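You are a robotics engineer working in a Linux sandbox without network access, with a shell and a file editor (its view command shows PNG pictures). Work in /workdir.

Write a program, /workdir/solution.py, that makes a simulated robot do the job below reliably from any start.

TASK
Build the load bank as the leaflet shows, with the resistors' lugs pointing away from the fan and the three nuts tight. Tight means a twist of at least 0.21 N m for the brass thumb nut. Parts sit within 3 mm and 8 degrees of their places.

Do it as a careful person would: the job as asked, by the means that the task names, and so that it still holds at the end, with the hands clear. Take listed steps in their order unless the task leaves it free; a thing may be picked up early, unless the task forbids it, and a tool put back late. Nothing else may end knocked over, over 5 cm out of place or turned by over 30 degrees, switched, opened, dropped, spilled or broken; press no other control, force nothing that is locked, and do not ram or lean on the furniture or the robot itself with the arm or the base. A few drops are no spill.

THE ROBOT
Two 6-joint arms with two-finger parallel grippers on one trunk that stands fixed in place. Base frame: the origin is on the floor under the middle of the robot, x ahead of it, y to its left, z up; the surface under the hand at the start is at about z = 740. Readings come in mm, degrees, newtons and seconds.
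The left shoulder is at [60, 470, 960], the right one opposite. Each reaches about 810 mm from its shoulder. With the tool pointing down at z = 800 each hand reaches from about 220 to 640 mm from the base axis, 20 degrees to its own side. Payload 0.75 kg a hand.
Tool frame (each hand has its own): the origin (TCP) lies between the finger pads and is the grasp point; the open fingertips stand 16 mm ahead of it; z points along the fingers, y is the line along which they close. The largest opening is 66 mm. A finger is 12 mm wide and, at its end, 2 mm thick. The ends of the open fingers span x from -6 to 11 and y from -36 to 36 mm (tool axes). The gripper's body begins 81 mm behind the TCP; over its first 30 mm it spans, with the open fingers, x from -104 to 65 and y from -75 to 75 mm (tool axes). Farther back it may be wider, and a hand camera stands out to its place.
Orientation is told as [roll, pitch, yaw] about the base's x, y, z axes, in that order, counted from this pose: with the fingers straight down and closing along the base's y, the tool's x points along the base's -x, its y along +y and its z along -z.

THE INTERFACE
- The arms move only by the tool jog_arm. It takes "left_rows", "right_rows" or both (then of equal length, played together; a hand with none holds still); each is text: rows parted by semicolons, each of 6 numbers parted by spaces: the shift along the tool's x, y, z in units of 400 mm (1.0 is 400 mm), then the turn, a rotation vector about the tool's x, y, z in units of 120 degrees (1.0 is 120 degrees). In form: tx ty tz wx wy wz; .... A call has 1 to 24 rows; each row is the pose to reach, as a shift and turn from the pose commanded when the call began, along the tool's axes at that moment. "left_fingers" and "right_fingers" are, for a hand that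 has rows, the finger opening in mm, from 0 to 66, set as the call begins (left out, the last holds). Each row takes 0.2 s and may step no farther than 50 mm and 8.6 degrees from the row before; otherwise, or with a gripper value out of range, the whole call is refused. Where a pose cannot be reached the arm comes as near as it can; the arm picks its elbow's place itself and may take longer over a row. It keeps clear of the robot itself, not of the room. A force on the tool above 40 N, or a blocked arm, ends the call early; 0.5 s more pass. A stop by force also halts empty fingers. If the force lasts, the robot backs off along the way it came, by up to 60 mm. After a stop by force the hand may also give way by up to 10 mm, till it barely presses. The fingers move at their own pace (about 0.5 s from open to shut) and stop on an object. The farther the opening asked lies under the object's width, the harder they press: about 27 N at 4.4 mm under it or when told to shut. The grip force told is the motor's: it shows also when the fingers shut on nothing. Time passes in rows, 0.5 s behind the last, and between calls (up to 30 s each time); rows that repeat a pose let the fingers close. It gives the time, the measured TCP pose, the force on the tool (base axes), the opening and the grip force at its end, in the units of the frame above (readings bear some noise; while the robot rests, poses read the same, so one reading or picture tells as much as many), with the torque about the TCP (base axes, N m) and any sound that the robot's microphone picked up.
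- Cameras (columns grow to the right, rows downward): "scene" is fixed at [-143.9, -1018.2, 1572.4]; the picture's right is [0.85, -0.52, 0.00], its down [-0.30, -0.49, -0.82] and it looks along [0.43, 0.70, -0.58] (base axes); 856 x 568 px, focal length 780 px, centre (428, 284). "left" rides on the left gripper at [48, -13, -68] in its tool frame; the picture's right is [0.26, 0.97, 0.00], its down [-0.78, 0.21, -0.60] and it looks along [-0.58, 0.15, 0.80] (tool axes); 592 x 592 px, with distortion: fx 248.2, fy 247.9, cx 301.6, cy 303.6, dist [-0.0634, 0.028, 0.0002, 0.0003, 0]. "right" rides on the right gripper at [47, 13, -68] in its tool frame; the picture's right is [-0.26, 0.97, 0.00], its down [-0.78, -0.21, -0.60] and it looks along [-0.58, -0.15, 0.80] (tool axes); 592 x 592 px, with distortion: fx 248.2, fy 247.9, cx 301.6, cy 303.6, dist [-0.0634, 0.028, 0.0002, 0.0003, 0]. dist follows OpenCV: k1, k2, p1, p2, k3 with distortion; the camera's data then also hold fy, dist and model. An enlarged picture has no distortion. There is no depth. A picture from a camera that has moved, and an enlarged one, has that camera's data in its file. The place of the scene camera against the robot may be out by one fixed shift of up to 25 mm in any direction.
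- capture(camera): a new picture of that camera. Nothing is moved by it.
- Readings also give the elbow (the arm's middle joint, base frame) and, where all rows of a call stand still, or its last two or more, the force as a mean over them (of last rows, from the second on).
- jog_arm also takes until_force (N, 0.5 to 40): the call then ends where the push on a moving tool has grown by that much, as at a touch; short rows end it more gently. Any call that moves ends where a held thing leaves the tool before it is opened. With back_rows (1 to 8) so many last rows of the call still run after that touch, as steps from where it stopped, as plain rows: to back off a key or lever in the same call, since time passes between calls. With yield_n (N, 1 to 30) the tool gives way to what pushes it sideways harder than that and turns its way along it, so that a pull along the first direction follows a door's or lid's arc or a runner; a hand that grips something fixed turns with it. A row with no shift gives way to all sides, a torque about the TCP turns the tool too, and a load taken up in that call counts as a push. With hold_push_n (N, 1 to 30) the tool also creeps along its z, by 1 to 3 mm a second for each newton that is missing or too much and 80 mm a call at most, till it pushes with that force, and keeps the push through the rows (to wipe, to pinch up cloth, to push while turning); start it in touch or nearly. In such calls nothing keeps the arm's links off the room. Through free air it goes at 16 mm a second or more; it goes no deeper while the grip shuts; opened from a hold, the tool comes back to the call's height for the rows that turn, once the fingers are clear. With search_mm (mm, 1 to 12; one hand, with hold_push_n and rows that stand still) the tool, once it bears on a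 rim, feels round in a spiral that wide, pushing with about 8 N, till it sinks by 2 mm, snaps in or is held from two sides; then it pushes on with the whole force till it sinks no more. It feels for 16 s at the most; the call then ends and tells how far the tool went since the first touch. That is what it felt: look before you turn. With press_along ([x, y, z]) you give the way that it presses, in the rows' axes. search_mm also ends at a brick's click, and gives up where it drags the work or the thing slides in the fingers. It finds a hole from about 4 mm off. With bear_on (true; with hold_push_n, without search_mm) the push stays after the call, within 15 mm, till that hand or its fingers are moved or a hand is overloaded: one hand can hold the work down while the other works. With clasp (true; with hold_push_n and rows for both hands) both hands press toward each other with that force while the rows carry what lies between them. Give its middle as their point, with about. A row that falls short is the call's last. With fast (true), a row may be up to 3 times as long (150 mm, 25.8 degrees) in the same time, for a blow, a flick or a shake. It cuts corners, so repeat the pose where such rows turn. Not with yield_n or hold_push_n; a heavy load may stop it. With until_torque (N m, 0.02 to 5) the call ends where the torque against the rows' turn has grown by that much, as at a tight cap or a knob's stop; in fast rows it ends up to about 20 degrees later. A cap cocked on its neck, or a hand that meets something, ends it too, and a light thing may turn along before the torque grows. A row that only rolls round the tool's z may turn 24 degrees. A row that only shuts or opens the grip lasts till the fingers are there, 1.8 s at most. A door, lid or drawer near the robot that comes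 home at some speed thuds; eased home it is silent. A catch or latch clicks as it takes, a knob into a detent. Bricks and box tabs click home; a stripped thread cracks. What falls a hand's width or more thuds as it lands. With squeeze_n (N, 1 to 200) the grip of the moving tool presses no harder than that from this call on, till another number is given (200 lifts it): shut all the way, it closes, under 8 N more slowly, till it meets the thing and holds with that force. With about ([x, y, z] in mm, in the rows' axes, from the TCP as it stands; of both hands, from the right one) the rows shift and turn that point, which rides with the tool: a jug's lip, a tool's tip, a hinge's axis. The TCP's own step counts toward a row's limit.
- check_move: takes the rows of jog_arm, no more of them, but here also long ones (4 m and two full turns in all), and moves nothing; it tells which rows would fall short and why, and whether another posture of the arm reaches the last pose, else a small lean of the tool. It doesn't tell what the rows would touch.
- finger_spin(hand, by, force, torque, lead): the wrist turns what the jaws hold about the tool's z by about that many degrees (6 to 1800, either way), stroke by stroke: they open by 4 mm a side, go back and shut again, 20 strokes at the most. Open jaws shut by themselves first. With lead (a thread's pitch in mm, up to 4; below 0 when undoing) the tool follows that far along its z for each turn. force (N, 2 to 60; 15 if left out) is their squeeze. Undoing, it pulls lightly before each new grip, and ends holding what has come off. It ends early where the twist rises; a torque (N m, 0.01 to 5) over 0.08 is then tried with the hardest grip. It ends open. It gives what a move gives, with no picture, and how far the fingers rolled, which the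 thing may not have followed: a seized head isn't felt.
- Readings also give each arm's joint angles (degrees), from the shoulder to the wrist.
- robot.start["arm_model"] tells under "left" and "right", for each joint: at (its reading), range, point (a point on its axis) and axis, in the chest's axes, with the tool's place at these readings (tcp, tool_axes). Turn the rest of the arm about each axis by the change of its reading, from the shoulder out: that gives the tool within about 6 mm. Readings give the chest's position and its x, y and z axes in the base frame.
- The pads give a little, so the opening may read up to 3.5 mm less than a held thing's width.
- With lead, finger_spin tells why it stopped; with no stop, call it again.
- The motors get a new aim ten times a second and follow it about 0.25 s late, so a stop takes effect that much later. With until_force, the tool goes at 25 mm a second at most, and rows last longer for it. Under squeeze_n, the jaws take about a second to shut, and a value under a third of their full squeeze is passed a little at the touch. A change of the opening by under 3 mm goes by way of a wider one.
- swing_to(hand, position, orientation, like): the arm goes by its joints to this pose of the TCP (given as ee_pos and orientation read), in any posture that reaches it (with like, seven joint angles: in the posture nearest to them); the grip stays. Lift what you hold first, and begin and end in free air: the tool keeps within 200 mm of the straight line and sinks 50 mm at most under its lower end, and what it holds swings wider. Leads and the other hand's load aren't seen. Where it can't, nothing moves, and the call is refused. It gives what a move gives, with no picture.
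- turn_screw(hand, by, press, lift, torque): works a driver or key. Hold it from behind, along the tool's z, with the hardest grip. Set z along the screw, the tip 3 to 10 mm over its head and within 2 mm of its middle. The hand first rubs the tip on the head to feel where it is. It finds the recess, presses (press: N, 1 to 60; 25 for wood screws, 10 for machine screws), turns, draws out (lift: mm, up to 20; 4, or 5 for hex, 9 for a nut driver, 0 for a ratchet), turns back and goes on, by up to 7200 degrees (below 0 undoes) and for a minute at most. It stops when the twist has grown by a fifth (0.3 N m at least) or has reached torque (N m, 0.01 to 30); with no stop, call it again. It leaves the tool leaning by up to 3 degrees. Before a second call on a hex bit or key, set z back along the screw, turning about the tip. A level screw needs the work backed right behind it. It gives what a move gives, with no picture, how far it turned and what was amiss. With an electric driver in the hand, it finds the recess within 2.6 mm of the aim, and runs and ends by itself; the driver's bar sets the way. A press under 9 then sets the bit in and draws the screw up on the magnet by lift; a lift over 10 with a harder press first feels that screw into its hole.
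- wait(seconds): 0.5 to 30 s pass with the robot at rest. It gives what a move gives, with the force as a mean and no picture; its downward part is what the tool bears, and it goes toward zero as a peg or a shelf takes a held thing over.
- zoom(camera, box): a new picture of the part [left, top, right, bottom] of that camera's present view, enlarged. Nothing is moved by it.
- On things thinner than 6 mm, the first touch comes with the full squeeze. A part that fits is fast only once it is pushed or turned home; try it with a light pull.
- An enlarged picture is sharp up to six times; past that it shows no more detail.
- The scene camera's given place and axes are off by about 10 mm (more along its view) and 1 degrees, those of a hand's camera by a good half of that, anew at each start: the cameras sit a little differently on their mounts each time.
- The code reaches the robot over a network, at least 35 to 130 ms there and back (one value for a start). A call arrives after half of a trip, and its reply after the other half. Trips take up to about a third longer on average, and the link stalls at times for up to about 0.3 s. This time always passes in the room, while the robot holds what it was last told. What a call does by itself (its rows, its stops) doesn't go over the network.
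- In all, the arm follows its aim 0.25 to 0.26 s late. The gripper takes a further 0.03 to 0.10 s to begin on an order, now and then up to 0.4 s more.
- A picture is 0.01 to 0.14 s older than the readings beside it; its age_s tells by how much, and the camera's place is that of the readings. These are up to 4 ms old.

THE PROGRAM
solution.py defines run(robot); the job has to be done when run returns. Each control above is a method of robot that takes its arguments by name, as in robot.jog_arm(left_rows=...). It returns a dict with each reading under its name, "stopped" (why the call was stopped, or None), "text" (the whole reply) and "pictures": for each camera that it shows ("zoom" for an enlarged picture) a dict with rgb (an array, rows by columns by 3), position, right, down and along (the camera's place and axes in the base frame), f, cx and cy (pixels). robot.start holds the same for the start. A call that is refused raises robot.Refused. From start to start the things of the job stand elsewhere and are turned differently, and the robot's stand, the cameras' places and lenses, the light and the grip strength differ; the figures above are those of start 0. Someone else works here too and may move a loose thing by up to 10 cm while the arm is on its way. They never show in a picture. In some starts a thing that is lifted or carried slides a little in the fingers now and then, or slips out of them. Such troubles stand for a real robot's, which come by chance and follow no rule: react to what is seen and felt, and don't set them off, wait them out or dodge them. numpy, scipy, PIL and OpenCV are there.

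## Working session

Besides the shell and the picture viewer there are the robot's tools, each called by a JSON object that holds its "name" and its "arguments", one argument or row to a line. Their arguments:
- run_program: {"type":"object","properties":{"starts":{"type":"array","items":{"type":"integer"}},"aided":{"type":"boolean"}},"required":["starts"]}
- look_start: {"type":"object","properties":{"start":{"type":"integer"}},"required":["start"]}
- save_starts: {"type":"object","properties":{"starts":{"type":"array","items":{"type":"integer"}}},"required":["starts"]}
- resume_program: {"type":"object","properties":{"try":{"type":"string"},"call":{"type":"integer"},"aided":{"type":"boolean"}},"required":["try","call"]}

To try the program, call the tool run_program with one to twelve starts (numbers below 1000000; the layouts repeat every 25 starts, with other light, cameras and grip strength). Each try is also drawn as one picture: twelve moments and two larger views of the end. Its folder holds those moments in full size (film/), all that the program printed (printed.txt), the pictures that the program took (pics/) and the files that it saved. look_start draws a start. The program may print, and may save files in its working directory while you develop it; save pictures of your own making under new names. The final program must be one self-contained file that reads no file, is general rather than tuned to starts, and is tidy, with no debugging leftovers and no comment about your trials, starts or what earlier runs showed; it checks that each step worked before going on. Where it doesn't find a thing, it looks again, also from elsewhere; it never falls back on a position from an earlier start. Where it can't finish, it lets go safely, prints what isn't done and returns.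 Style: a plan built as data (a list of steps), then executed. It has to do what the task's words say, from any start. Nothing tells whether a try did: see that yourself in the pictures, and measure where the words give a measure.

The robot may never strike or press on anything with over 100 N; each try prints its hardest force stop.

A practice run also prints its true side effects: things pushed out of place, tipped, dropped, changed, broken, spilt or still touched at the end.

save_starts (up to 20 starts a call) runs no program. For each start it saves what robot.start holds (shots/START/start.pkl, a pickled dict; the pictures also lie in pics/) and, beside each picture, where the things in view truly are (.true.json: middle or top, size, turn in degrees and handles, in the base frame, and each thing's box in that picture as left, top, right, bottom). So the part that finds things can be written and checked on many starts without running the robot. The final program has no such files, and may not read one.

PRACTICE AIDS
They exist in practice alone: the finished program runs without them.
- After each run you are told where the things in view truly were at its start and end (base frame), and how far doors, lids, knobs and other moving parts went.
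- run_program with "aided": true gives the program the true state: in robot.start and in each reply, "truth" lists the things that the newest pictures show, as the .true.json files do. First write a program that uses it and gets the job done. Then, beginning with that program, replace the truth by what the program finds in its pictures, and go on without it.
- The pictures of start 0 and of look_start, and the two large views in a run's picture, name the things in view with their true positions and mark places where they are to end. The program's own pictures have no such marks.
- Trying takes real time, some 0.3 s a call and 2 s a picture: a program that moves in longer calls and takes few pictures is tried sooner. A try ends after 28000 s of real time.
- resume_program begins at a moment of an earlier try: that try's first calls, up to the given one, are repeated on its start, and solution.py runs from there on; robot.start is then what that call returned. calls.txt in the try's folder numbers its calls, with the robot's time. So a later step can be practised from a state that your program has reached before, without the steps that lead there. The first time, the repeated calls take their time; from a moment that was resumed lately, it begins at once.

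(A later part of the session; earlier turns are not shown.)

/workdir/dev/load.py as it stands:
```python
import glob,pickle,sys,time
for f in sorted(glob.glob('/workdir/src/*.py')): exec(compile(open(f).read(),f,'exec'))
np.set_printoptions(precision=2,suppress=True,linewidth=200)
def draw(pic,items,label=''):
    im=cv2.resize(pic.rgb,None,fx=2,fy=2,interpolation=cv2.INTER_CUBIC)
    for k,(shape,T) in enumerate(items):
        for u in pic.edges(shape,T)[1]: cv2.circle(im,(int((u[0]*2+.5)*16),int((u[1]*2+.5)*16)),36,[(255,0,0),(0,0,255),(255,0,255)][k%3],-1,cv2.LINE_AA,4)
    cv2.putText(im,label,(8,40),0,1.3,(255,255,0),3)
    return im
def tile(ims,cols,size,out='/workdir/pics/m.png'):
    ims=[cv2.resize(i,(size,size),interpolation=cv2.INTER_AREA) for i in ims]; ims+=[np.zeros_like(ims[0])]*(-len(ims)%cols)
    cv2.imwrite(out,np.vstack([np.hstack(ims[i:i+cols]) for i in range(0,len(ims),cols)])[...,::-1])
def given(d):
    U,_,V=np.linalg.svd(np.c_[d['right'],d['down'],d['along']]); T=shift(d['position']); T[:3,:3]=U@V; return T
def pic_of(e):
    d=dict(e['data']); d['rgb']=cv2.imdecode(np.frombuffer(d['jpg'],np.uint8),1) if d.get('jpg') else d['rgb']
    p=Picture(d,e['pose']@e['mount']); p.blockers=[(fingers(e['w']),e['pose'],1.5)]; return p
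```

```bash
cd /workdir; cat src/90_job.py src/60_steps.py src/20_kit.py
```

```text
# ======================================================================================
# Working through the steps.
# ======================================================================================

TIME_LIMIT = 3600.0
SLIDE = 40.0  # how far a base that stands out of reach is drawn in; it has to stay within 5 cm


class Builder(Handler):
    """Does the steps one by one, and deals with what goes wrong on the way."""

    def __init__(self, robot):
        super().__init__(robot)
        self.tight, self.turners, self.in_reach, self.carry_on = set(), {}, {}, None
        self.slid = False  # whether the base has been moved since it was last measured

    def planner(self, thing, things=None):
        return Planner(self.arms, self.things if things is None else things, thing, self.failures)

    def candidates(self, step):
        """The loose things that suit a step, in groups: first those that need no turning over."""
        fitting = [thing for thing in self.loose if thing.kind is step.kind]
        if step.redness is not None and fitting:
            return [[min(fitting, key=lambda thing: abs(thing.redness - step.redness))]]
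        level = [thing for thing in fitting if thing.pose[2, 2] * step.seat[2, 2] > 0.4]
        return [level, [thing for thing in fitting if thing not in level]]

    def choose(self, step):
        """The next carry toward a step: of its own part, or of a thing that is in the way."""
        if self.lacking(step.kind) and (step.redness is not None or not self.candidates(step)[0]):
            self.seek(step.kind)
        if step.redness is not None:
            self.study_resistors()
            if self.lacking(step.kind):
                raise Stuck("a resistor cannot be found")
        groups = self.candidates(step)
        for thing in self.loose:
            if gap(step.kind.shape, step.seat, thing.shape, thing.pose) < 3 and not any(thing in g for g in groups):
                return self.planner(thing).aside([place(step.seat)]), None
        for group in groups:
            legs = [leg for leg in (self.planner(thing).plan(step.goals()) for thing in group) if leg]
            if legs:
                return min(legs, key=lambda leg: leg.cost - 3 * (leg.thing.rise > 45)), step.goals()
            for thing in group:
                if leg := self.make_way(thing, step):
                    return leg, None
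        return None, None

    def make_way(self, thing, step):
        """A carry that takes away what keeps a hand from bringing a thing to its seat, or None."""
        points = thing.middle, place(step.seat)
        near = sorted((min(norm(other.middle - p) for p in points), k) for k, other in enumerate(self.loose))
        for other in (self.loose[k] for distance, k in near if 0 < distance < 170):
            if self.planner(thing, [t for t in self.things if t is not other]).plan(step.goals()):
                if leg := self.planner(other).aside(points):
                    return leg
        return None

    def early_leg(self, step):
        """A carry that fetches a part which the growing stack would shut in, or None."""
        later = STEPS[STEPS.index(step) + 1:]
        for thing in self.loose:
            uses = [s for s in later if s.kind is thing.kind
                    and (s.seat[2, 2] > 0) == (thing.pose[2, 2] > -0.4 or thing.kind.name != "bush")]
            key = tuple((thing.middle / 12).round())
            if not uses or thing.middle[0] < -170 or abs(thing.middle[1]) > 290 or key in self.in_reach:
                continue
            stack = [Thing(s.kind, s.seat) for s in STEPS[:STEPS.index(uses[-1])]]
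            self.in_reach[key] = self.planner(thing, stack).aside()
            if self.in_reach[key] is None or self.in_reach[key].cost > 6:
                leg = self.planner(thing).aside([(x, 0, 0) for x in (0, 100)])
                if leg:
                    del self.in_reach[key]
                    return leg
        return None

    def carry(self, leg, goals, step):
        """Looks at the thing from above, takes it, and builds it in or sets it down."""
        arm, thing = leg.arm, leg.thing
        self.note("leg", arm, name=thing.kind.name, lean=(lean_of(thing.pose @ leg.grasp), lean_of(leg.station.pose @ leg.grasp)), seat=leg.station.seat, station=leg.station.pose, cost=leg.cost, pick=thing.pose)
        known = [(other, other.pose) for other in self.things]
        if self.look_at(thing.middle, 240, heading((thing.pose @ leg.grasp)[:3, 1]) - 90, [arm]):
            self.notice(arm, thing.middle, 150)
        if thing not in self.things:
            return self.seek(thing.kind, thing.middle)
        if len(known) != len(self.things) or any(other.pose is not pose for other, pose in known):
            leg = self.planner(thing).plan(goals) if goals else self.planner(thing).solve([leg.station])
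        origin = thing.pose
        if leg is None or not self.take(leg):
            return None
        self.carry_on = leg, origin
        if not leg.station.seat:
            self.set_down(leg.arm, leg.station)
        elif any(thing in group for group in self.candidates(step)) and self.put_in(leg, step):
            if not self.inspect(step, thing, leg.arm) and thing not in self.things:
                self.seek(thing.kind, thing.middle)
        else:
            self.put_away(leg, origin)

    def recover(self, step, trouble):
        """Gets the hand clear after a bump or a slip, and looks what has become of things."""
        arm = self.active
        print(f"{step.title}: {str(trouble)[:70]}; looking again")
        thing, where = arm.held, apply(arm.pose, GRIP)
        if isinstance(trouble, Slipped):
            arm.held = None
            self.things.remove(thing)
        elif thing is None and 8 < arm.width and arm.read("gripper_force") > 5:
            arm.fingers(arm.width + 11)
        if arm.held is not None:
            thing.pose = arm.pose @ arm.in_hand
            arm.line(up(min(thing.rise, 30 if thing.rise <= 45 else 150), arm.pose), 6)
            self.failures.append(self.carry_on[0].station.pose @ self.carry_on[0].grasp)
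            return self.put_away(*self.carry_on)
        arm.follow(arm.spaced(np.array([arm.q, self.raised(arm, arm.pose, self.lowest(arm, arm.pose) + 30)]), 8))
        if thing is not None and thing.kind is step.kind and norm((where - place(step.seat))[:2]) < 100:
            thing.pose = up(8 * step.tighten, step.seat)
            self.things.append(thing)
            self.inspect(step, thing)
        if thing is not None:
            self.seek(thing.kind, where)

    def reaches_pocket(self):
        """Whether a hand can hold the fan in its pocket without much strain."""
        return self.planner(Thing(STEPS[0].kind, STEPS[0].seat), []).solve(STEPS[0].goals(), limit=6.5) is not None

    def draw_in(self):
        """Clears the board before the base and slides the base toward the robot."""
        if self.slid:
            self.find_base()
            self.slid = False
            return
        way = shift(BENCH.pose[0, 3] - SLIDE, 0, 0)
        for thing in self.loose:
            if gap(BASE, way, thing.shape, thing.pose) < 12:
                leg = self.planner(thing).aside([(-70, y, 0) for y in (-70, 0, 70)])
                break
        else:
            leg = self.planner(Thing(REACH.kind, REACH.seat)).solve([Station(way @ REACH.seat, ROD_TOP)])
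        if leg is None:
            raise Stuck("the base stands out of reach")
        if leg.thing.kind is REACH.kind:
            self.slid = True
            self.slide_base(leg)
        else:
            self.carry(leg, None, REACH)

    def built(self, step):
        return next((thing for thing in self.things if thing.step is step), None)

    def advance(self, step):
        """Does the next thing toward a step."""
        if step is REACH:
            return self.draw_in()
        if nut := self.built(step):
            self.turners[nut] = self.turners.get(nut) or nut_turner(self, nut)
            if self.turners[nut].screw():
                self.tight.add(step.title)
            return
        for thing in self.loose:
            if thing.kind is step.kind and step.is_met_by(thing.pose) and self.inspect(step, thing):
                return
        leg, goals = self.early_leg(step), None
        if leg is None:
            leg, goals = self.choose(step)
        if leg is None:
            raise Stuck(f"no {step.kind.name} can be found and brought to its place")
        self.carry(leg, goals, step)

    def is_done(self, step):
        if step is REACH:
            return not self.slid and (BENCH.pose[0, 3] > SLIDE - 12 or self.reaches_pocket())
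        return self.built(step) is not None and (not step.tighten or step.title in self.tight)

    def do(self, step):
        self.note("step", self.arms[0], title=step.title)
        self.tight.discard(step.title)
        trouble = None
        for _ in range(16):
            if self.last["clock"] > TIME_LIMIT:
                raise Stuck("it has taken too long")
            try:
                if trouble is not None:
                    self.recover(step, trouble)
                    trouble = None
                if self.is_done(step):
                    return
                self.advance(step)
            except Stopped as new:
                trouble = new
        if not self.is_done(step):
            raise Stuck("it did not work out in many tries")

    def finish(self):
        """Leaves the hands empty and clear."""
        for _ in range(4):
            try:
                arm = self.active
                if arm is not None and arm.held is not None:
                    self.put_away(*self.carry_on)
                if arm is not None:
                    self.park(arm)
                return
            except Slipped:
                self.active.held = None
            except Stopped:
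                continue


def run(robot):
    builder = Builder(robot)
    try:
        builder.wake()
        builder.survey()
        for step in PLAN:
            builder.do(step)
    except (Stuck, Stopped, robot.Refused) as reason:
        print(f"Giving up: {reason}")
    builder.finish()
    left = [step.title for step in STEPS if not builder.is_done(step)]
    print("Not done: " + "; ".join(left) if left else "The load bank is built and its nuts are tight.")


# ======================================================================================
# The job, as the leaflet shows it.
# ======================================================================================

class Step:
    """A part and its seat; the turns about the upright that suit it there; the height at which
    its underside meets the rod or pocket that leads it in; how far over its seat it may be let
    go; the redness of the resistor that is meant; and whether it is then screwed tight."""

    def __init__(self, title, kind, seat, yaws, entry=ROD_TOP, drops=(0,), redness=None, tighten=False):
        self.title, self.kind, self.seat, self.yaws = title, KINDS[kind], seat, yaws
        self.entry, self.drops, self.redness, self.tighten = entry, drops, redness, tighten
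        self.floor = apply(seat, self.kind.shape.corners)[:, 2].min()
        self.mouth = apply(inv(seat), np.r_[place(seat)[:2], self.floor])

    def seats(self):
        return [nudge(self.seat, (0, 0, 0, 0, 0, yaw)) for yaw in self.yaws]

    def goals(self):
        return [Station(up(drop, seat), self.entry - self.floor - drop + 14, drop / 40, 8, seat=True)
                for seat in self.seats() for drop in self.drops]

    def miss(self, pose):
        """How far a part in a pose has its mouth beside and above its seat, and is turned."""
        off = apply(pose, self.mouth) - apply(self.seat, self.mouth)
        turned = angle_between(pose[:3, 2], self.seat[:3, 2])
        if self.yaws is not AROUND:
            turned = min(norm(rotvec(pose @ inv(seat))) for seat in self.seats())
        return norm(off[:2]), off[2], turned

    def is_met_by(self, pose):
        """Whether a part is in its seat; for a nut, on its thread."""
        beside, above, turned = self.miss(pose)
        return beside < 3 and -3.5 < above < (12 if self.tighten else 3.5) and turned < (9 if self.tighten else 5.5)


def on_rod(y, z, pose=UPRIGHT):
    return shift(ROD_X, y, z) @ pose


TUBE_FOOT = PLATE + FLANGE
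BAR_FOOT = TUBE_FOOT + TUBE_HEIGHT + FLANGE
RODS = dict(zip(("left", "middle", "right"), ROD_Y))
TUBES = {"left": ("green", -1.0), "middle": ("brown", 1.0), "right": ("black", 0.05)}
STEPS = (
    [Step("fan in its pocket", "fan", shift(POCKET_X, 0, PLATE), (0, 180), entry=POCKET_TOP + 10)]
    + [Step(f"lower bush on the {rod} rod", "bush", on_rod(y, PLATE), AROUND, drops=(0, 14, 28, 42))
       for rod, y in RODS.items()]
    + [Step(f"{colour} resistor on the {rod} rod", "resistor", on_rod(RODS[rod], TUBE_FOOT, turn(Z, 180)),
            (0,), redness=redness) for rod, (colour, redness) in TUBES.items()]
    + [Step(f"upper bush on the {rod} rod", "bush", on_rod(y, BAR_FOOT, turn(X, 180)), AROUND)
       for rod, y in RODS.items()]
    + [Step("tie bar over the rods", "tie bar", on_rod(0, BAR_FOOT), (0, 180))]
    + [Step(f"nut tight on the {rod} rod", "nut", on_rod(y, BAR_FOOT + BAR_HEIGHT), AROUND, drops=(8,),
            tighten=True) for rod, y in RODS.items()])
REACH = Step("base within reach", "rod", on_rod(0, PLATE), (0,))
PLAN = [REACH] + STEPS + STEPS[-3:-1]  # the last nut may ease the first two, so they are gone over again


# ======================================================================================
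# The kit. Its frame has the origin on the board under the middle of the base; x points
# from the rods to the fan, z up. A part's frame stands at the middle of its underside.
# ======================================================================================

PLATE, ROD_TOP, ROD_X, ROD_Y, POCKET_X, POCKET_TOP = 10.0, 140.0, -25.0, (65, 0, -65), 41.1, 23.9
BOARD_X, BOARD_Y, TABLE = (-200, 150), (-390, 390), -8.0
FLANGE, BUSH_HEIGHT, TUBE_HEIGHT, BAR_HEIGHT, NUT_HEIGHT, HUB = 10.0, 17.0, 90.0, 6.0, 15.0, 5.0
LUG_Z, SCREW_X = (9.8, 80.2), 24.6

BUSH = Shape(
    [drum(15, 0, FLANGE, sides=24),
     Hull(np.r_[ring_points(9, FLANGE, 16), ring_points(9, 14, 16), ring_points(7.5, BUSH_HEIGHT, 16)])],
    [rim(15, 0, 48), rim(15, FLANGE, 48), rim(9, FLANGE, 16), rim(7.5, BUSH_HEIGHT, 20),
     rim(4.8, 0, 14), rim(3.5, 1.3, 12), rim(4.8, BUSH_HEIGHT, 10), rim(3.5, BUSH_HEIGHT - 1.3, 8)],
    [(0, 0, 15, 1, FLANGE - 1, 4), (0, 0, 9, FLANGE + 1, 14, 2)])
NUT = Shape(
    [drum(14, HUB, NUT_HEIGHT, sides=24), drum(8, 0, HUB)],
    [rim(14, HUB, 61), rim(14, NUT_HEIGHT, 61), rim(3.35, NUT_HEIGHT, 24), rim(8, 0, 20), rim(3.35, 0, 16)],
    [(0, 0, 14.2, HUB + 1, NUT_HEIGHT - 1, 5)])
TUBE = Shape(
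    [drum(16, 0, TUBE_HEIGHT, sides=24)],
    [rim(16, z, 44, -1) for z in (0, TUBE_HEIGHT)] + [rim(9.35, z, 30, 1) for z in (1, TUBE_HEIGHT - 1)]
    + [rim(16.1, z, 24) for z in (2.8, TUBE_HEIGHT - 2.8)]
    + [rim(16.6, z + side * 4.05, 24) for z in LUG_Z for side in (-1, 1)],
    [(0, 0, 16.2, 15, 75, 14)], spacing=8)
LUGS = Shape(TUBE.hulls + [box(16, 29, -1, 1, z - 3.9, z + 3.9) for z in LUG_Z],
             [box_edges(17.5, 28.8, -1, 1, z - 3.9, z + 3.9, 2.5) for z in LUG_Z], spacing=900)
RESISTOR = Shape(LUGS.hulls, [TUBE.sharp, LUGS.sharp], TUBE.tubes, spacing=8)
FAN = Shape([box(-12.5, 12.5, -30, 30, 0, 60)], [box_edges(-12.5, 12.5, -30, 30, 0, 60, 3)])
BAR = Shape(
    [box(-17, 17, -88, 88, 0, BAR_HEIGHT)],
    [box_edges(-17, 17, -88, 88, 0, BAR_HEIGHT, 5)] + [rim(4, BAR_HEIGHT, 20, y=y) for y in ROD_Y])

POCKET = [box(23.6, 58.6, s * 30.6, s * 35.1, PLATE, POCKET_TOP) for s in (-1, 1)] + [
    box(x, x + 4.4, -35.1, 35.1, PLATE, POCKET_TOP) for x in (23.6, 54.2)]
BASE = Shape(
    [box(-65, 65, -105, 105, 0, PLATE)] + POCKET
    + [Hull(np.r_[ring_points(3, PLATE, 8, ROD_X, y), ring_points(3, ROD_TOP - 1.5, 8, ROD_X, y),
                  ring_points(2, ROD_TOP, 8, ROD_X, y)]) for y in ROD_Y],
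    [outline(-64.6, 64.6, -104.5, 104.5, PLATE, 6), outline(28, 54.2, -30.6, 30.6, PLATE, 8)]
    + [outline(23.6, 58.6, -35.1, 35.1, z, 6) for z in (PLATE, POCKET_TOP)]
    + [rim(2, ROD_TOP, 10, x=ROD_X, y=y) for y in ROD_Y],
    [(ROD_X, y, r, z0, z1, n) for y in ROD_Y for r, z0, z1, n in ((3, 14, 118, 14), (2.9, 121, 138, 8))])
RODS_ALONE = Shape(BASE.hulls[1:], spacing=900)
BOARD = Shape([box(*BOARD_X, *BOARD_Y, TABLE, 0)], [outline(*BOARD_X, *BOARD_Y, 0, 14)], spacing=900)
PEGS = Shape([drum(9, 0, 13, -25, y, sides=8) for y in (200, 280, -200)]
             + [drum(3.5, 0, 13, -125, y, sides=6) for y in (180, 240, 300)]
             + [drum(16, 0, 9, -125, y, sides=12) for y in (-180, -240, -300)]
             + [box(49, 101, y - 4, y + 4, 0, 12) for y in (217, 283)])
ROOM = Shape([box(-235, 900, -900, 900, -60, TABLE), BOARD.hulls[0],
              Hull([(x, y, z) for x, z in ((183, TABLE), (265, 300), (900, TABLE), (900, 300))
                    for y in (-420, 420)])], spacing=2000)


class Bench:
    """The pose of the board, with its pegs and the room round it, in the frame of the kit."""

    def __init__(self):
        self.lay(np.eye(4))

    def lay(self, pose):
        self.pose, self.board = pose, BOARD.at(pose)
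        self.kit = Shape(BASE.hulls + self.board.hulls, [BASE.sharp, self.board.sharp], BASE.tubes, spacing=900)

    def local(self, points):
        return apply(inv(self.pose), points)


BENCH = Bench()

# The platform that the arms stand on, in the robot's frame.
PLATFORM = Shape([box(100, 192, -620, 620, 745, 825)], spacing=24)

# The hand, in its tool frame. GRIP is the middle between the fingertips.
# Its camera sees them along TO_FINGERS, and sees best along CLEAR_VIEW, past them.
DOWN, GRIP, OPEN = np.diag([-1.0, 1, -1, 1]), np.array([2.7, 0, 15.5]), 66.0
TO_FINGERS, CLEAR_VIEW = unit((-0.54, 0, 1)), unit((-0.3, 0, 1))


def finger_edges(width):
    """The straight edges that outline the fingers in their hand's camera (tool frame)."""
    edges = []
    for s in (-1, 1):
        y = s * width / 2
        edges += [line((7.64, y + s * 1.99, 16.25), (13.97, y + s * 15.63, -15), 20),
                  line((7.64, y, 16.25), (-2.23, y, 16.25), 10),
                  line((-2.23, y, 16.25), (-13.38, y + s * 3.09, -15), 20)]
    return edges


def finger_hulls(width):
    section = [(16.25, -2.3, 7.7, 0, 2), (-15, -13.4, 14, 3.1, 15.7), (-36, -21, 25, 5, 25),
               (-52, -27, 25, 6.6, 28), (-80, -25, 16, 9, 28)]
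    return [Hull([(x, s * (width / 2 + y), z) for z, x0, x1, y0, y1 in part
                  for x in (x0, x1) for y in (y0, y1)])
            for s in (-1, 1) for part in (section[:2], section[1:])]


def fingers(width):
    return Shape(finger_hulls(width), finger_edges(width), spacing=900)


@functools.lru_cache(maxsize=None)
def hand_shape(width, camera_y):
    """Fingers, rail, wrist, the camera on its stalk and the bracket opposite (tool frame)."""
    return Shape(finger_hulls(width) + [
        box(-30, 21, -78, 78, -108, -76), box(-35, 35, -35, 35, -225, -106),
        box(40, 69, camera_y - 15, camera_y + 15, -92, -59),
        box(19, 45, camera_y - 8, camera_y + 8, -100, -76),
        box(-108, -52, -27, 27, -149, -91), box(-55, -28, -16, 16, -137, -104)], spacing=900)


FOREARM_SHAPE = Shape([box(-300, 25, -36, 36, -36, 36)], spacing=900)


class Kind:
    """A sort of part: how many the kit has, its shape, the share of its edges that shows when it
    is plainly seen, the ways in which it can be held and those in which it rests. A hold is
    (point, headings of the hand, width there, cost)."""

    def __init__(self, name, count, shape, plain, holds, rests):
        self.name, self.count, self.shape, self.plain, self.rests = name, count, shape, plain, rests
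        leans = np.arange(-180, 180, 7.5)
        table = [(shift(point) @ turn(Z, yaw) @ turn(Y, leans) @ DOWN @ shift(-GRIP), width, cost)
                 for point, yaws, width, cost in holds for yaw in yaws]
        self.grasps = np.concatenate([row[0] for row in table])
        self.widths, self.costs = (np.repeat([row[k] for row in table], len(leans)) for k in (1, 2))

    def usable(self):
        """The grasps in which the hand touches the part with its fingertips alone."""
        usable = np.ones(len(self.grasps), bool)
        for width in set(self.widths):
            chosen = self.widths == width
            points = apply(inv(self.grasps[chosen]), self.shape.points)
            depth = [hull.distance(points).min(1) for hull in hand_shape(round(width + 7), 0).hulls]
            usable[chosen] = np.min(depth, 0) > 2.3
        return usable


AROUND = range(0, 360, 15)
UPRIGHT = np.eye(4)


def lying(shape, radius):
    return shift(0, 0, radius) @ turn(X, 90) @ shift(0, 0, -shape.middle[2])


def inverted(shape):
    return shift(0, 0, 2 * shape.middle[2]) @ turn(X, 180)


KINDS = {kind.name: kind for kind in [
    Kind("fan", 1, FAN, 0.58, [((0, y, z), (90, 270), 25, abs(y) / 40 + abs(z - 42) / 40)
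                               for y in (0, -17, 17) for z in (42, 18)]
         + [((0, 0, z), (0, 180), 60, 3) for z in (42, 18)],
         [UPRIGHT, shift(0, 0, 12.5) @ turn(Y, 90) @ shift(0, 0, -30)]),
    Kind("tie bar", 1, BAR, 0.75, [((0, y, z), (90, 270), 34, abs(y) / 25 + z / 10)
                                   for y in (0, -16, 16, -48, 48, -58, 58) for z in (2.5, 4.7)], [UPRIGHT]),
    Kind("rod", 0, Shape([drum(3, 0, ROD_TOP - PLATE, sides=8)]), 1,
         [((0, 0, z), AROUND, 6, z / 40) for z in (22, 40)], [UPRIGHT]),
    Kind("bush", 6, BUSH, 0.74, [((0, 0, 5), AROUND, 30, 0)], [UPRIGHT, inverted(BUSH), lying(BUSH, 15)]),
    Kind("nut", 3, NUT, 0.58, [((0, 0, 8.5), AROUND, 28, 0)], [UPRIGHT, inverted(NUT), lying(NUT, 14)]),
    Kind("resistor", 3, RESISTOR, 0.58,
         [((0, 0, z), [yaw for yaw in AROUND if abs(wrap(2 * yaw)) <= 90], 32, 0) for z in (18, 72)]
         + [((0, 0, z), (60, 120, 240, 300), 32, 1) for z in (36, 54)],
         [UPRIGHT] + [lying(RESISTOR, 16.5) @ turn(Z, lugs) for lugs in (-31, 211)])]}


class Thing:
    """A part and where it was last seen; once it is built in, `step` tells by which step. Of a
    resistor, `lugs` tells whether they have been seen and `tints` what colour it showed."""

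    def __init__(self, kind, pose):
        self.kind, self.pose, self.step = kind, pose, None
        self.lugs, self.tints = False, [(0.0, 0.05)]

    @property
    def shape(self):
        return self.kind.shape

    @property
    def middle(self):
        return apply(self.pose, self.shape.middle)

    @property
    def corners(self):
        return apply(self.pose, self.shape.corners)

    @property
    def redness(self):
        """Below nought for a green tube, about nought for a black and above for a brown one."""
        red, squareness = np.array(self.tints).T
        return np.sum(red * squareness ** 3) / np.sum(squareness ** 4)

    @property
    def rise(self):
        """How far it has to be lifted to come free: off the ground, or off a rod as well."""
        rods = np.array([(ROD_X, y, z) for y in ROD_Y for z in np.arange(PLATE, ROD_TOP, 3)])
        threaded = self.shape.hulls[0].distance(apply(inv(self.pose), rods)).min() < -1
        return max(45.0, threaded * (ROD_TOP + 14 - self.corners[:, 2].min()))
```

```bash
cd /workdir; cat src/40_arm.py
```

```text
# ======================================================================================
# The arms. Their joints are soft and stick, and their readings are some millimetres and
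# degrees off; both are learnt as the work goes on.
# ======================================================================================

SHOULDER = {"left": np.array([60.0, 470, 960]), "right": np.array([60.0, -470, 960])}
UPPER_ARM, FOREARM, HAND = np.array([60.0, 0, 300]), 300.0, 199.7
JOINT_LOW = np.array([-170, -98, 22, -130, 9, -170])
JOINT_HIGH = np.array([170, 68, 160, 130, 122, 170])
EASY = np.array([10, 8, 12, 10, 16, 25])
STRETCHED = 46.0  # with the elbow straighter than this the arm is unsteady, and its friction reads as a bump


def links(name, q):
    """The frames of the six joints and of the tool, in the robot's base frame."""
    q = np.moveaxis(np.asarray(q, float), -1, 0)
    steps = [shift(SHOULDER[name]) @ turn(Z, q[0]), turn(Y, q[1]),
             shift(UPPER_ARM) @ turn(Y, q[2] - 90), shift(FOREARM * X) @ turn(X, q[3]),
             turn(Y, q[4]), turn(X, q[5]), shift(HAND * X) @ turn(Y, 90)]
    return list(itertools.accumulate(steps, np.matmul))


def jacobian(name, q):
    """The tool's twist for one degree of each joint."""
    *frames, tool = links(name, q)
    axes = np.stack([F[..., :3, k] for F, k in zip(frames, (2, 1, 1, 0, 1, 0))], -1)
    levers = np.stack([place(tool) - place(F) for F in frames], -1)
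    return np.concatenate([np.radians(np.cross(axes, levers, axis=-2)), axes], -2)


def joint_angles(name, T):
    """Inverse kinematics, with the elbow up. Past its reach the arm is told as straight."""
    wrist = place(T) - HAND * T[..., :3, 2] - SHOULDER[name]
    span, upper = norm(wrist, axis=-1), norm(UPPER_ARM)
    crank = np.degrees(np.arctan2(UPPER_ARM[0], UPPER_ARM[2]))
    raised = np.clip((upper ** 2 + span ** 2 - FOREARM ** 2) / (2 * upper * span), -1, 1)
    bent = np.clip((span ** 2 - upper ** 2 - FOREARM ** 2) / (2 * upper * FOREARM), -1, 1)
    waist = heading(wrist)
    shoulder = angle_between(wrist, Z) - np.degrees(np.arccos(raised)) - crank
    elbow = np.degrees(np.arccos(bent)) + crank
    w, p = np.radians(waist), np.radians(shoulder + elbow - 90)
    across = np.stack([-np.sin(w), np.cos(w), 0 * w], -1)
    along = np.stack([np.cos(w) * np.cos(p), np.sin(w) * np.cos(p), -np.sin(p)], -1)
    x, y, z = (T[..., :3, k] for k in range(3))
    wrist = [np.arctan2(dot(across, z), dot(np.cross(across, along), z)),
             np.arccos(np.clip(dot(along, z), -1, 1)), np.arctan2(dot(along, y), -dot(along, x))]
    return np.stack([waist, shoulder, elbow, *np.degrees(wrist)], -1)


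def strain(q):
    """How awkward a posture is: nought well inside the joints' ranges, infinite outside."""
    room = np.minimum(q - JOINT_LOW, JOINT_HIGH - q)
    straight = np.maximum(STRETCHED + np.array([14, -8]) - q[..., 2:3], 0) / (21, 4)
    return np.where(room.min(-1) < 0, np.inf, (np.maximum(1 - room / EASY, 0) ** 2).sum(-1)
                    + np.square(q[..., 3] / 110) + np.square(straight).sum(-1))


def camera_pose(data):
    u, _, v = np.linalg.svd(np.c_[data["right"], data["down"], data["along"]])
    T = shift(data["position"])
    T[:3, :3] = u @ v
    return T


class Deviation:
    """Kalman filter for the true tool pose in the kit frame, against the pose that is read.
    Its state: a twist of the kit's frame, six joint offsets, four sags, a twist of the tool,
    and a rest that drifts as the arm moves."""

    PRIOR = np.r_[[30, 30, 4, 0.2, 0.2, 4], [1.5, 2, 2, 2, 2, 2.5], [0.7] * 4,
                  [0.7, 0.7, 0.7, 0.3, 0.3, 0.3], [0.8, 0.8, 0.8, 0.2, 0.2, 0.2]]

    def __init__(self, name, frame):
        self.name, self.frame, self.q = name, frame, np.zeros(6)
        self.state, self.covariance = np.zeros(len(self.PRIOR)), np.diag(self.PRIOR ** 2)

    def basis(self, q):
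        """The tool's twist (robot axes) for a unit of each state."""
        J, tool = jacobian(self.name, q), links(self.name, q)[-1]
        sags = J[..., 1:5] * J[..., 2:3, 1:5] / (8, 5, 3, 3)
        return np.concatenate([carried(place(tool) - place(self.frame)), J, sags, both(tool),
                               np.broadcast_to(np.eye(6), J.shape)], -1)

    def true(self, reading):
        twist = self.basis(joint_angles(self.name, reading)) @ self.state
        return inv(self.frame) @ nudge(reading, twist)

    def joints(self, T):
        """The joint readings at which the tool truly is at T."""
        goal = self.frame @ T
        q = joint_angles(self.name, goal)
        for _ in range(3):
            q = joint_angles(self.name, nudge(goal, -self.basis(q) @ self.state))
        return q

    def drift(self, q):
        kept = np.exp(-norm((q - self.q) * (1, 1, 1, 0.5, 0.5, 0.2)) / 40)
        scale = np.r_[np.ones(len(self.state) - 6), np.full(6, kept)]
        self.state, self.q = self.state * scale, q
        self.covariance = (self.covariance * np.outer(scale, scale)
                           + np.diag((1 - scale ** 2) * self.PRIOR ** 2))

    def rebase(self, pose):
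        M = np.eye(len(self.state))
        M[:6, :6] = carried(place(self.frame @ pose) - place(self.frame))
        self.frame, self.covariance = self.frame @ pose, M @ self.covariance @ M.T

    def effect(self):
        """How the kit seems to shift in the hand's camera for a unit of each state."""
        lever = place(self.frame) - place(links(self.name, self.q)[-1])
        return -both(self.frame).T @ carried(lever) @ self.basis(self.q)

    def update(self, fit):
        H = self.effect()
        self.covariance = inv(inv(self.covariance) + H.T @ fit.info @ H)
        pull = fit.info @ difference(fit.pose, np.eye(4)) + fit.pull
        self.state = self.state + self.covariance @ H.T @ pull
        self.frame, self.state[:6] = nudge(self.frame, -self.state[:6]), 0


class Stopped(Exception):
    """A move was cut short, as by a bump."""


class Slipped(Stopped):
    """What the hand held has left it."""


class Arm:
    """One arm with its hand and camera. Poses given to it and by it are true tool poses in the
    kit frame; `command` and `reading` alone are in the robot's own terms."""

    STILL = np.array([0.02, 0.03, 0.03, 0.06, 0.06, 0.1])
    SCATTER = np.array([0.09, 0.12, 0.25, 0.12, 0.15, 0.15])

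    def __init__(self, cell, name):
        self.cell, self.name = cell, name
        self.side = 1 if name == "left" else -1
        self.camera_y = -14 * self.side
        self.deviation = Deviation(name, np.eye(4))
        self.command = None
        self.mount = inv(self.reading) @ camera_pose(cell.last["pictures"][name])
        self.lens = Picture(cell.last["pictures"][name], self.mount)
        self.way = np.zeros(6)
        self.held = self.in_hand = self.held_width = self.board = None

    # ---- readings

    def read(self, key):
        return self.cell.last[f"{self.name}_{key}"]

    @property
    def reading(self):
        T = shift(self.read("ee_pos"))
        T[:3, :3] = Rotation.from_euler("xyz", self.read("orientation"), degrees=True).as_matrix()
        return T @ DOWN

    @property
    def q(self):
        return joint_angles(self.name, self.reading)

    @property
    def width(self):
        return self.read("width")

    @property
    def pose(self):
        return self.deviation.true(self.reading)

    @property
    def shoulder(self):
        return apply(inv(self.deviation.frame), SHOULDER[self.name])

    @property
    def twist(self):
        """The torque against a clockwise roll, with the roll joint's friction in it."""
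        return -np.dot(self.read("wrist_torque"), self.reading[:3, 2])

    def joints(self, T):
        return self.deviation.joints(T)

    def pose_at(self, q):
        return self.deviation.true(links(self.name, q)[-1])

    # ---- motion

    def friction(self, q):
        """Middle and half width of the band by which each joint's command leads its reading."""
        lever = np.abs(jacobian(self.name, q)[2])
        return (np.array([0, -0.163 * lever[1], -0.07 * lever[2], 0, -0.03 * lever[4], 0]),
                np.array([0.15, 0.46 + 0.083 * lever[1], 0.36, 0.23, 0.27, 0.2]))

    def jog(self, commands, fingers=None):
        """Plays command poses, one a row."""
        rows = []
        for T in commands:
            before = rows[-1] if rows else self.commanded()
            step = difference(T, before)
            n = int(max(norm(step[:3]) / 48, norm(step[3:]) / 8.3)) + 1
            rows += list(between(before, T, np.arange(1, n + 1) / n))
        options = {} if fingers is None else {f"{self.name}_fingers": float(np.clip(fingers, 0, OPEN))}
        size = -(-len(rows) // -(-len(rows) // 24))
        for i in range(0, len(rows), size):
            part = inv(self.command) @ np.array(rows[i:i + size])
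            numbers = np.c_[place(part) / 400, rotvec(part) / 120]
            text = "; ".join(" ".join(f"{x:.6f}" for x in row) for row in numbers)
            self.arrive(rows[i:i + size][-1], self.cell.call("jog_arm", **{f"{self.name}_rows": text}, **options))

    def ask_swing(self, q):
        """Asks for a move straight by the joints. Gives the reply, or None if it is refused."""
        T = links(self.name, q)[-1]
        angles = Rotation.from_matrix((T @ DOWN)[:3, :3]).as_euler("xyz", degrees=True)
        mirror = -self.side  # the left arm reads its turning joints the other way round
        like = self.read("joint angles") + np.insert((q - self.q) * (mirror, 1, 1, mirror, 1, mirror), 2, 0)
        try:
            return self.cell.call("swing_to", hand=self.name, position=place(T).tolist(),
                                  orientation=angles.tolist(), like=like.tolist())
        except self.cell.robot.Refused:
            return None

    def swing(self, q):
        """Gives the joints new commands. That is steadier than rows, which shake a little."""
        reply = self.ask_swing(q)
        if reply is None:
            self.jog([links(self.name, q)[-1]])
        else:
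            self.arrive(links(self.name, q)[-1], reply)

    def arrive(self, command, reply):
        """Takes note of how a move ended."""
        self.deviation.drift(self.q)
        self.command = command
        if reply["stopped"]:
            for arm in self.cell.arms:
                arm.command = None
        if self.held is not None and self.width < self.held_width - 9:
            raise Slipped(f"the {self.held.kind.name} slipped out of the fingers")
        if reply["stopped"]:
            raise Stopped(reply["stopped"])

    def commanded(self):
        """The pose that the arm was last told. A stop changes it, so then it is told anew."""
        if self.command is None:
            q = self.q + self.friction(self.q)[0]
            reply = self.ask_swing(q)
            self.command = self.reading if reply is None or reply["stopped"] else links(self.name, q)[-1]
            self.way = np.zeros(6)
        return self.command

    def roll(self, angle):
        """Turns the hand clockwise by its last joint alone."""
        self.swing(joint_angles(self.name, self.commanded()) + angle * np.eye(6)[5])

    def follow(self, path, fingers=None):
        """Takes the joints along a path, leading each by its friction."""
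        self.commanded()
        commands, before = [], self.q
        for q in path:
            self.way = np.clip(self.way + (q - before) / self.STILL / 2, -1, 1)
            middle, half = self.friction(q)
            commands.append(links(self.name, q + middle + half * self.way)[-1])
            before = q
        self.jog(commands, fingers)
        self.cell.note("follow", self, goal=path[-1], way=self.way.copy())

    def lengths(self, path):
        """How long each stretch of a joint path is, with turns counted like millimetres."""
        steps = np.diff(path, axis=0)
        twists = np.einsum("nij,nj->ni", jacobian(self.name, path[:-1] + steps / 2), steps)
        return np.max([norm(twists[:, :3], axis=1), 4.2 * norm(twists[:, 3:], axis=1),
                       6 * np.abs(steps[:, :3]).max(1)], 0) + 1e-6

    def spaced(self, corners, step, ease=False):
        """Points along a joint path, about a step (mm) apart."""
        gone = np.r_[0, np.cumsum(self.lengths(corners))]
        n = int(gone[-1] / step) + 1
        marks = gone[-1] * (eased(n) if ease else np.linspace(0, 1, n + 1))
        return np.stack([np.interp(marks, gone, joint) for joint in corners.T], 1)

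    def sweep(self, q):
        """Goes to the joint angles on the straight way between them."""
        self.follow(self.spaced(np.array([self.q, q]), 32, ease=True))

    def line(self, T, step=10.0):
        """Takes the tool straight to T, by up to step (mm) a row."""
        twist = difference(T, self.pose)
        n = int(max(norm(twist[:3]), 3 * norm(twist[3:])) / step) + 1
        self.follow(self.joints(between(self.pose, T, eased(n))))

    def settle(self, T, slack, point=GRIP, tries=6):
        """Trims the tool onto T until a point that it carries is within the slack (a twist, in
        kit axes). Each trim is left to the joints that are likely to do it best."""
        extra = np.zeros(6)
        for attempt in range(tries + 1):
            q, pose = self.q, self.pose
            scale = carried(pose[:3, :3] @ point) / np.array(slack)[:, None]
            error = scale @ difference(T, pose)
            if np.abs(error).max() < 1 or attempt == tries:
                break
            J = scale @ both(self.deviation.frame).T @ jacobian(self.name, q)
            options = []
            for used in itertools.product((0, 1), repeat=6):
                A = J * used
                step = np.linalg.solve(A.T @ A + 1e-3 * np.eye(6), A.T @ error)
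                options.append((norm(error - A @ step) ** 2 + norm(A * self.SCATTER) ** 2 + 9 * (sum(used) == 0),
                                tuple(step)))
            step = np.array(min(options)[1])
            self.trim(step, extra)
            stuck = (self.q - q) * np.sign(step) < 0.3 * np.abs(step)
            extra = np.where(stuck, extra + 0.07, 0)
        return np.abs(error).max()

    def trim(self, step=np.zeros(6), extra=0.0):
        """Moves some joints by a little, while the others rest in the middle of their band."""
        q = self.q
        middle, half = self.friction(q)
        self.way = np.sign(step)
        self.swing(q + middle + self.way * (half + extra) + step)
        self.cell.note("trim", self, before=q, step=step, extra=extra)

    def plunge(self, depth):
        """A short way down by the one or two joints that do it most nearly straight."""
        J = both(self.deviation.frame).T @ jacobian(self.name, self.q)
        weights = np.array([1, 1, 1, 0.5, 0.5, 0.5])
        options = []
        for used in ([1], [1, 4], [1, 2], [1, 2, 4]):
            step = np.zeros(6)
            step[used] = np.linalg.lstsq(J[:, used] * weights[:, None], -depth * np.eye(6)[2], rcond=None)[0]
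            miss = (J @ step * weights)[[0, 1, 3, 4]]
            options.append((norm(miss) ** 2 + norm((J * self.SCATTER)[:2, used]) ** 2, tuple(step)))
        before = self.pose
        self.trim(np.array(min(options)[1]))
        self.cell.note("plunge", self, moved=difference(self.pose, before))

    def stir(self, radius):
        """Circles the fingertips by the waist and wrist, while the other joints keep pressing."""
        q, used = joint_angles(self.name, self.commanded()), [0, 3, 4]
        J = jacobian(self.name, q)[:2, used] / self.SCATTER[used]
        angles = np.radians(np.arange(0, 360, 45))
        steps = np.zeros((len(angles), 6))
        steps[:, used] = radius * np.c_[np.cos(angles), np.sin(angles)] @ np.linalg.pinv(J).T / self.SCATTER[used]
        reach = np.abs(steps).max(0) + 1e-9
        steps *= 1 + self.friction(q)[1] / reach * (reach > 0.08)
        self.jog(list(links(self.name, np.r_[q + steps, [q]])[-1]))
        self.cell.note("stir", self, steps=steps)

    def fingers(self, width, rows=2):
        self.jog([self.commanded()] * rows, fingers=width)

    # ---- pictures

    def picture(self, box=None):
        if box is None:
            data = self.cell.call("capture", camera=self.name)["pictures"][self.name]
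        else:
            data = self.cell.call("zoom", camera=self.name, box=[int(b) for b in box])["pictures"]["zoom"]
        self.cell.note("picture", self, data=data)
        return self.aimed(Picture(data, self.mount))

    def close_up(self, points, margin):
        """An enlarged picture that holds the points and a margin (mm), or None if it cannot."""
        self.lens.pose = self.pose @ self.mount
        u = self.lens.project(points)
        rim = margin * self.lens.scale(points.mean(0))
        low, high = np.maximum(u.min(0) - rim, 0), np.minimum(u.max(0) + rim, self.lens.size - 1)
        if (high - low).min() < 12:
            return None
        half = np.clip((high - low).max() / 2, 45, self.lens.size.min() / 2 - 1)
        middle = np.clip((low + high) / 2, half, self.lens.size - 1 - half)
        return self.picture(np.r_[middle - half, middle + half])

    def aimed(self, picture, subject=None):
        """Gives the newest picture its camera's pose, and what may hide its subject."""
        pose = self.pose
        if self.held is not None:
            self.held.pose = pose @ self.in_hand
        picture.pose = pose @ self.mount
        picture.blockers = [(fingers(self.width), pose, 1.5)] + [
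            (thing.shape, thing.pose, 1.5 if thing.step or thing is self.held else 4)
            for thing in self.cell.things if thing is not subject]
        if subject is not None:
            picture.blockers.append((RODS_ALONE, UPRIGHT, 0.7))
        return picture

    def locate(self, picture, shape, starts, doubt=np.zeros(3)):
        """Fits the kit, beginning at poses (with their reaches) until one fits well. The doubt
        tells how far (x, y, turn) the kit may have moved. Gives the fit and the covariance."""
        covariance, H = self.deviation.covariance.copy(), self.deviation.effect()
        covariance[[0, 1, 5], [0, 1, 5]] += np.square(doubt)
        fit, prior = Fit(UPRIGHT), inv(H @ covariance @ H.T)
        for start, reaches in starts:
            if fit.quality < 0.82:
                other = fit_shape([(picture, shape)], start, UPRIGHT, prior, reaches + FINE)
                fit = max(fit, other, key=lambda f: f.quality)
        return fit, covariance

    def register(self, picture, shape=None, rough=False):
        """Learns from the kit in the picture where the tool truly is. Tells whether it could.
        Given the base alone, it allows for that having slid on the board."""
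        self.deviation.drift(self.q)
        self.aimed(picture)
        shape = shape or BENCH.kit
        starts = [(UPRIGHT, ROUGH[-1:]), (UPRIGHT, ROUGH[-4:])]
        if rough:
            starts += [(shift(x, y, 0) @ turn(Z, yaw), ROUGH) for yaw in (0, -4, 4)
                       for y in (0, -25, 25, -50, 50) for x in (0, -25, 25)]
        fit, covariance = self.locate(picture, shape, starts, np.array([1.2, 1.2, 0.3]) * (shape is BASE))
        if shape is BASE and 0 < fit.quality < 0.66:
            starts = [(shift(x, y, 0) @ turn(Z, yaw), ROUGH[-3:])
                      for yaw in (0, -4, 4) for y in (0, -9, 9) for x in (0, -9, 9)]
            other, wider = self.locate(picture, shape, starts, (10, 10, 4))
            if other.quality > max(0.75, fit.quality + 0.2) and other.count > 35:
                fit, covariance = other, wider
        self.cell.note("register", self, quality=fit.quality, count=fit.count, fit=fit.pose)
        self.deviation.covariance = covariance
        if fit.quality < 0.62 or fit.count < (24 if fit.quality < 0.85 else 14):
            return False
        self.deviation.update(fit)
        self.aimed(picture)
        return True

    def calibrate_camera(self):
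        """Finds where the camera sits against the fingers, from their outlines."""
        views = []
        for width in (18, 42, OPEN):
            self.fingers(width)
            picture = self.picture((130, 160, 470, 500))
            picture.pose, picture.blockers = self.mount, []
            views.append((picture, fingers(self.width)))
        best = Fit(np.eye(4))
        for picture, shape in views[::-1]:
            ahead = [shift(self.mount[:3, 2] * d) for d in np.arange(-12, 12.1, 1.5)]
            for _, T in scan(picture, shape, ahead, 15, 0.7, self.mount[:3, :2].T)[:2]:
                fit = fit_shape(views, T, np.eye(4), information(6, 6, 6, 0.7, 0.7, 0.7))
                best = max(best, fit, key=lambda f: f.quality)
        if best.quality > 0.5:
            self.mount = inv(best.pose) @ self.mount
        return best.quality


def eased(n):
    """Fractions of a way that begins and ends gently, in about n steps."""
    steps = np.minimum(np.minimum(np.arange(1, n + 3), np.arange(n + 2, 0, -1)), 2.5) if n > 1 else np.ones(1)
    return np.cumsum(steps) / steps.sum()
```

```bash
cd /workdir; cat dev/log.py; python3 dev/log.py 029_start47 step,register,sight,leg,"nut done" 880 1300 | cut -c1-190 | head -120
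```

```text
exec(open('/workdir/dev/load.py').read())
def load(run): return pickle.load(open(glob.glob(f'/workdir/runs/{run}/log.pkl')[0],'rb'))
def r1(x): return ' '.join('%.1f'%v for v in np.ravel(x))
def brief(L,kinds=None,t0=0,t1=1e9):
    last=None
    for i,e in enumerate(L):
        k=e['kind']
        if (kinds and k not in kinds) or not t0<=e['t']<=t1 or (not kinds and k in('follow','trim','picture','travel','released','step')): continue
        if e['tag']!=last: print('##',e['tag']); last=e['tag']
        s='%d %.0f %s %s '%(i,e['t'],e['h'][0],k)
        if k in('sight','hold'):
            d=difference(e['fit'],e['guess'])
            if k=='hold': d=both(e['pose']).T@d
            s+='q%.2f '%e['quality']+r1(d)
        elif k=='register': s+='q%.2f n%d '%(e['quality'],e['count'])+r1(difference(e['fit']@e['pose'],e['pose']))
        elif k in('at grasp','lined up','descend'): s+=r1(difference(e['pose'],e['goal']))+' F'+str(np.round(e['F']))
        elif k=='plunge': s+=r1(e['moved'])+' F'+str(np.round(e['F']))
        elif k=='leg': s+='%s c%.1f '%(e['name'],e['cost'])+str(place(e['pick']).round())+str(np.round(e['lean']))+(' seat' if e['seat'] else str(place(e['station'])))
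        elif k=='shut': s+='w%.1f f%.1f'%(e['w'],e['force'])
        elif k=='spot': s+=str(e['spot'][:2])+(' %s %s tilt %.0f'%(e['name'],place(e['fit']).round(),angle_between(e['fit'][:3,2],Z)) if e['name'] else '')
        elif k in('stroke','pull'): s+=' '.join('%d'%(100*x) for x in e['twists'])+' off '+r1(e['off'])+' w%.1f'%e['w']+(' free %.2f'%e['free'] if 'free' in e else '')
        elif k in('follow','trim','picture','released'): s+=r1(place(e['pose']))+' F'+str(np.round(e['F']))+' w%.1f'%e['w']
        else: s+=' '.join('%s=%s'%(a,np.round(b,2) if not isinstance(b,(str,type(None))) else b) for a,b in e.items() if a not in('kind','tag','h','t','call','reading','command','mount','w','F','M','pose','frame','truth'))
        print(s)
if __name__=='__main__' and len(sys.argv)>1 and sys.argv[0].endswith('log.py'):
    brief(load(sys.argv[1]),sys.argv[2].split(',') if len(sys.argv)>2 and sys.argv[2] else None,*map(float,sys.argv[3:]))
## nut tight on the left rod
1034 890 r sight q0.82 -0.5 -0.1 -0.2 -0.1 -0.1 0.0
1041 901 r sight q0.82 0.2 -0.2 -0.1 -0.1 -0.0 0.0
1049 913 r sight q0.84 -0.0 0.1 -0.4 -0.2 0.1 0.0
1056 923 r sight q0.80 -0.6 -0.3 -0.1 -0.2 -0.1 -0.0
1063 934 r sight q0.84 -0.4 -0.1 -0.0 -0.3 0.0 -0.0
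1071 946 r sight q0.83 -0.0 0.0 -0.3 -0.2 0.1 -0.0
1078 956 r sight q0.83 -0.2 -0.1 -0.4 -0.3 -0.1 -0.0
1085 967 r sight q0.83 0.1 -0.1 -0.1 -0.2 -0.1 -0.0
1093 979 r sight q0.81 -0.3 0.3 -0.5 -0.1 -0.1 0.0
1100 989 r sight q0.82 -0.5 -0.3 -0.2 -0.1 -0.1 0.0
1107 1000 r sight q0.80 -0.1 0.1 -0.3 -0.1 -0.1 0.0
1119 1015 r sight q0.85 -0.2 0.2 -0.1 -0.1 -0.0 0.0
1133 1031 r sight q0.86 -1.1 -0.2 -0.1 -0.2 -0.2 0.0
1145 1045 r sight q0.86 0.3 0.2 -0.4 -0.1 -0.1 0.0
1157 1060 r sight q0.83 -0.2 -0.4 -0.2 -0.2 -0.1 0.0
1169 1074 r sight q0.85 0.0 -0.0 0.0 -0.3 -0.1 0.0
1181 1088 r sight q0.83 -0.3 0.1 0.3 -0.3 0.0 0.0
1195 1104 r sight q0.85 0.2 0.0 -0.2 -0.2 0.1 0.0
1207 1118 r sight q0.85 0.1 -0.2 0.1 -0.3 0.1 0.0
1219 1136 r nut done best=0.56 gap=0.18
## nut tight on the middle rod
1220 1136 r step title=nut tight on the middle rod
1221 1136 r leg nut c0.4 [-198. -120.    0.][15. 15.] seat
1225 1146 r register q0.80 n52 -0.5 1.2 -1.5 -0.5 0.2 -0.1
1229 1148 r register q1.00 n25 -0.4 -0.0 0.0 -0.0 0.0 -0.0
1231 1148 r sight q0.76 0.5 -0.4 1.8 0.5 -0.4 -0.0
1246 1168 r register q0.94 n67 -3.7 -1.4 0.5 0.2 0.1 2.3
1249 1168 r register q0.82 n10 -0.4 0.1 0.0 0.0 -0.0 -0.0
1270 1182 r register q1.00 n65 -0.0 -0.7 -1.0 0.1 0.1 0.5
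1272 1182 r sight q0.71 -0.6 0.8 -2.0 0.1 -0.5 -0.0
1277 1186 r register q0.78 n35 -1.0 0.5 -0.0 0.2 -0.1 0.2
1279 1186 r sight q0.76 -0.0 -0.5 -0.9 -0.8 0.0 0.0
1283 1189 r sight q0.81 -0.3 0.0 -0.6 -0.5 0.2 0.0
1292 1204 r sight q0.81 -0.2 0.4 -0.9 -0.1 0.0 0.0
1301 1218 r sight q0.82 -0.0 -0.4 -0.3 -0.3 -0.3 0.0
1309 1231 r sight q0.84 -0.0 0.2 -0.4 -0.0 0.0 0.0
1316 1244 r sight q0.82 -0.0 -0.1 -0.1 -0.2 0.2 -0.0
1324 1257 r sight q0.79 -0.1 0.0 -0.6 -0.2 0.2 -0.0
1331 1270 r sight q0.79 0.1 0.0 -0.1 -0.1 0.2 -0.0
1340 1284 r sight q0.80 -0.1 0.2 -0.7 -0.2 0.1 -0.0
1347 1297 r sight q0.78 -0.2 -0.2 -0.3 -0.2 0.3 0.0
```

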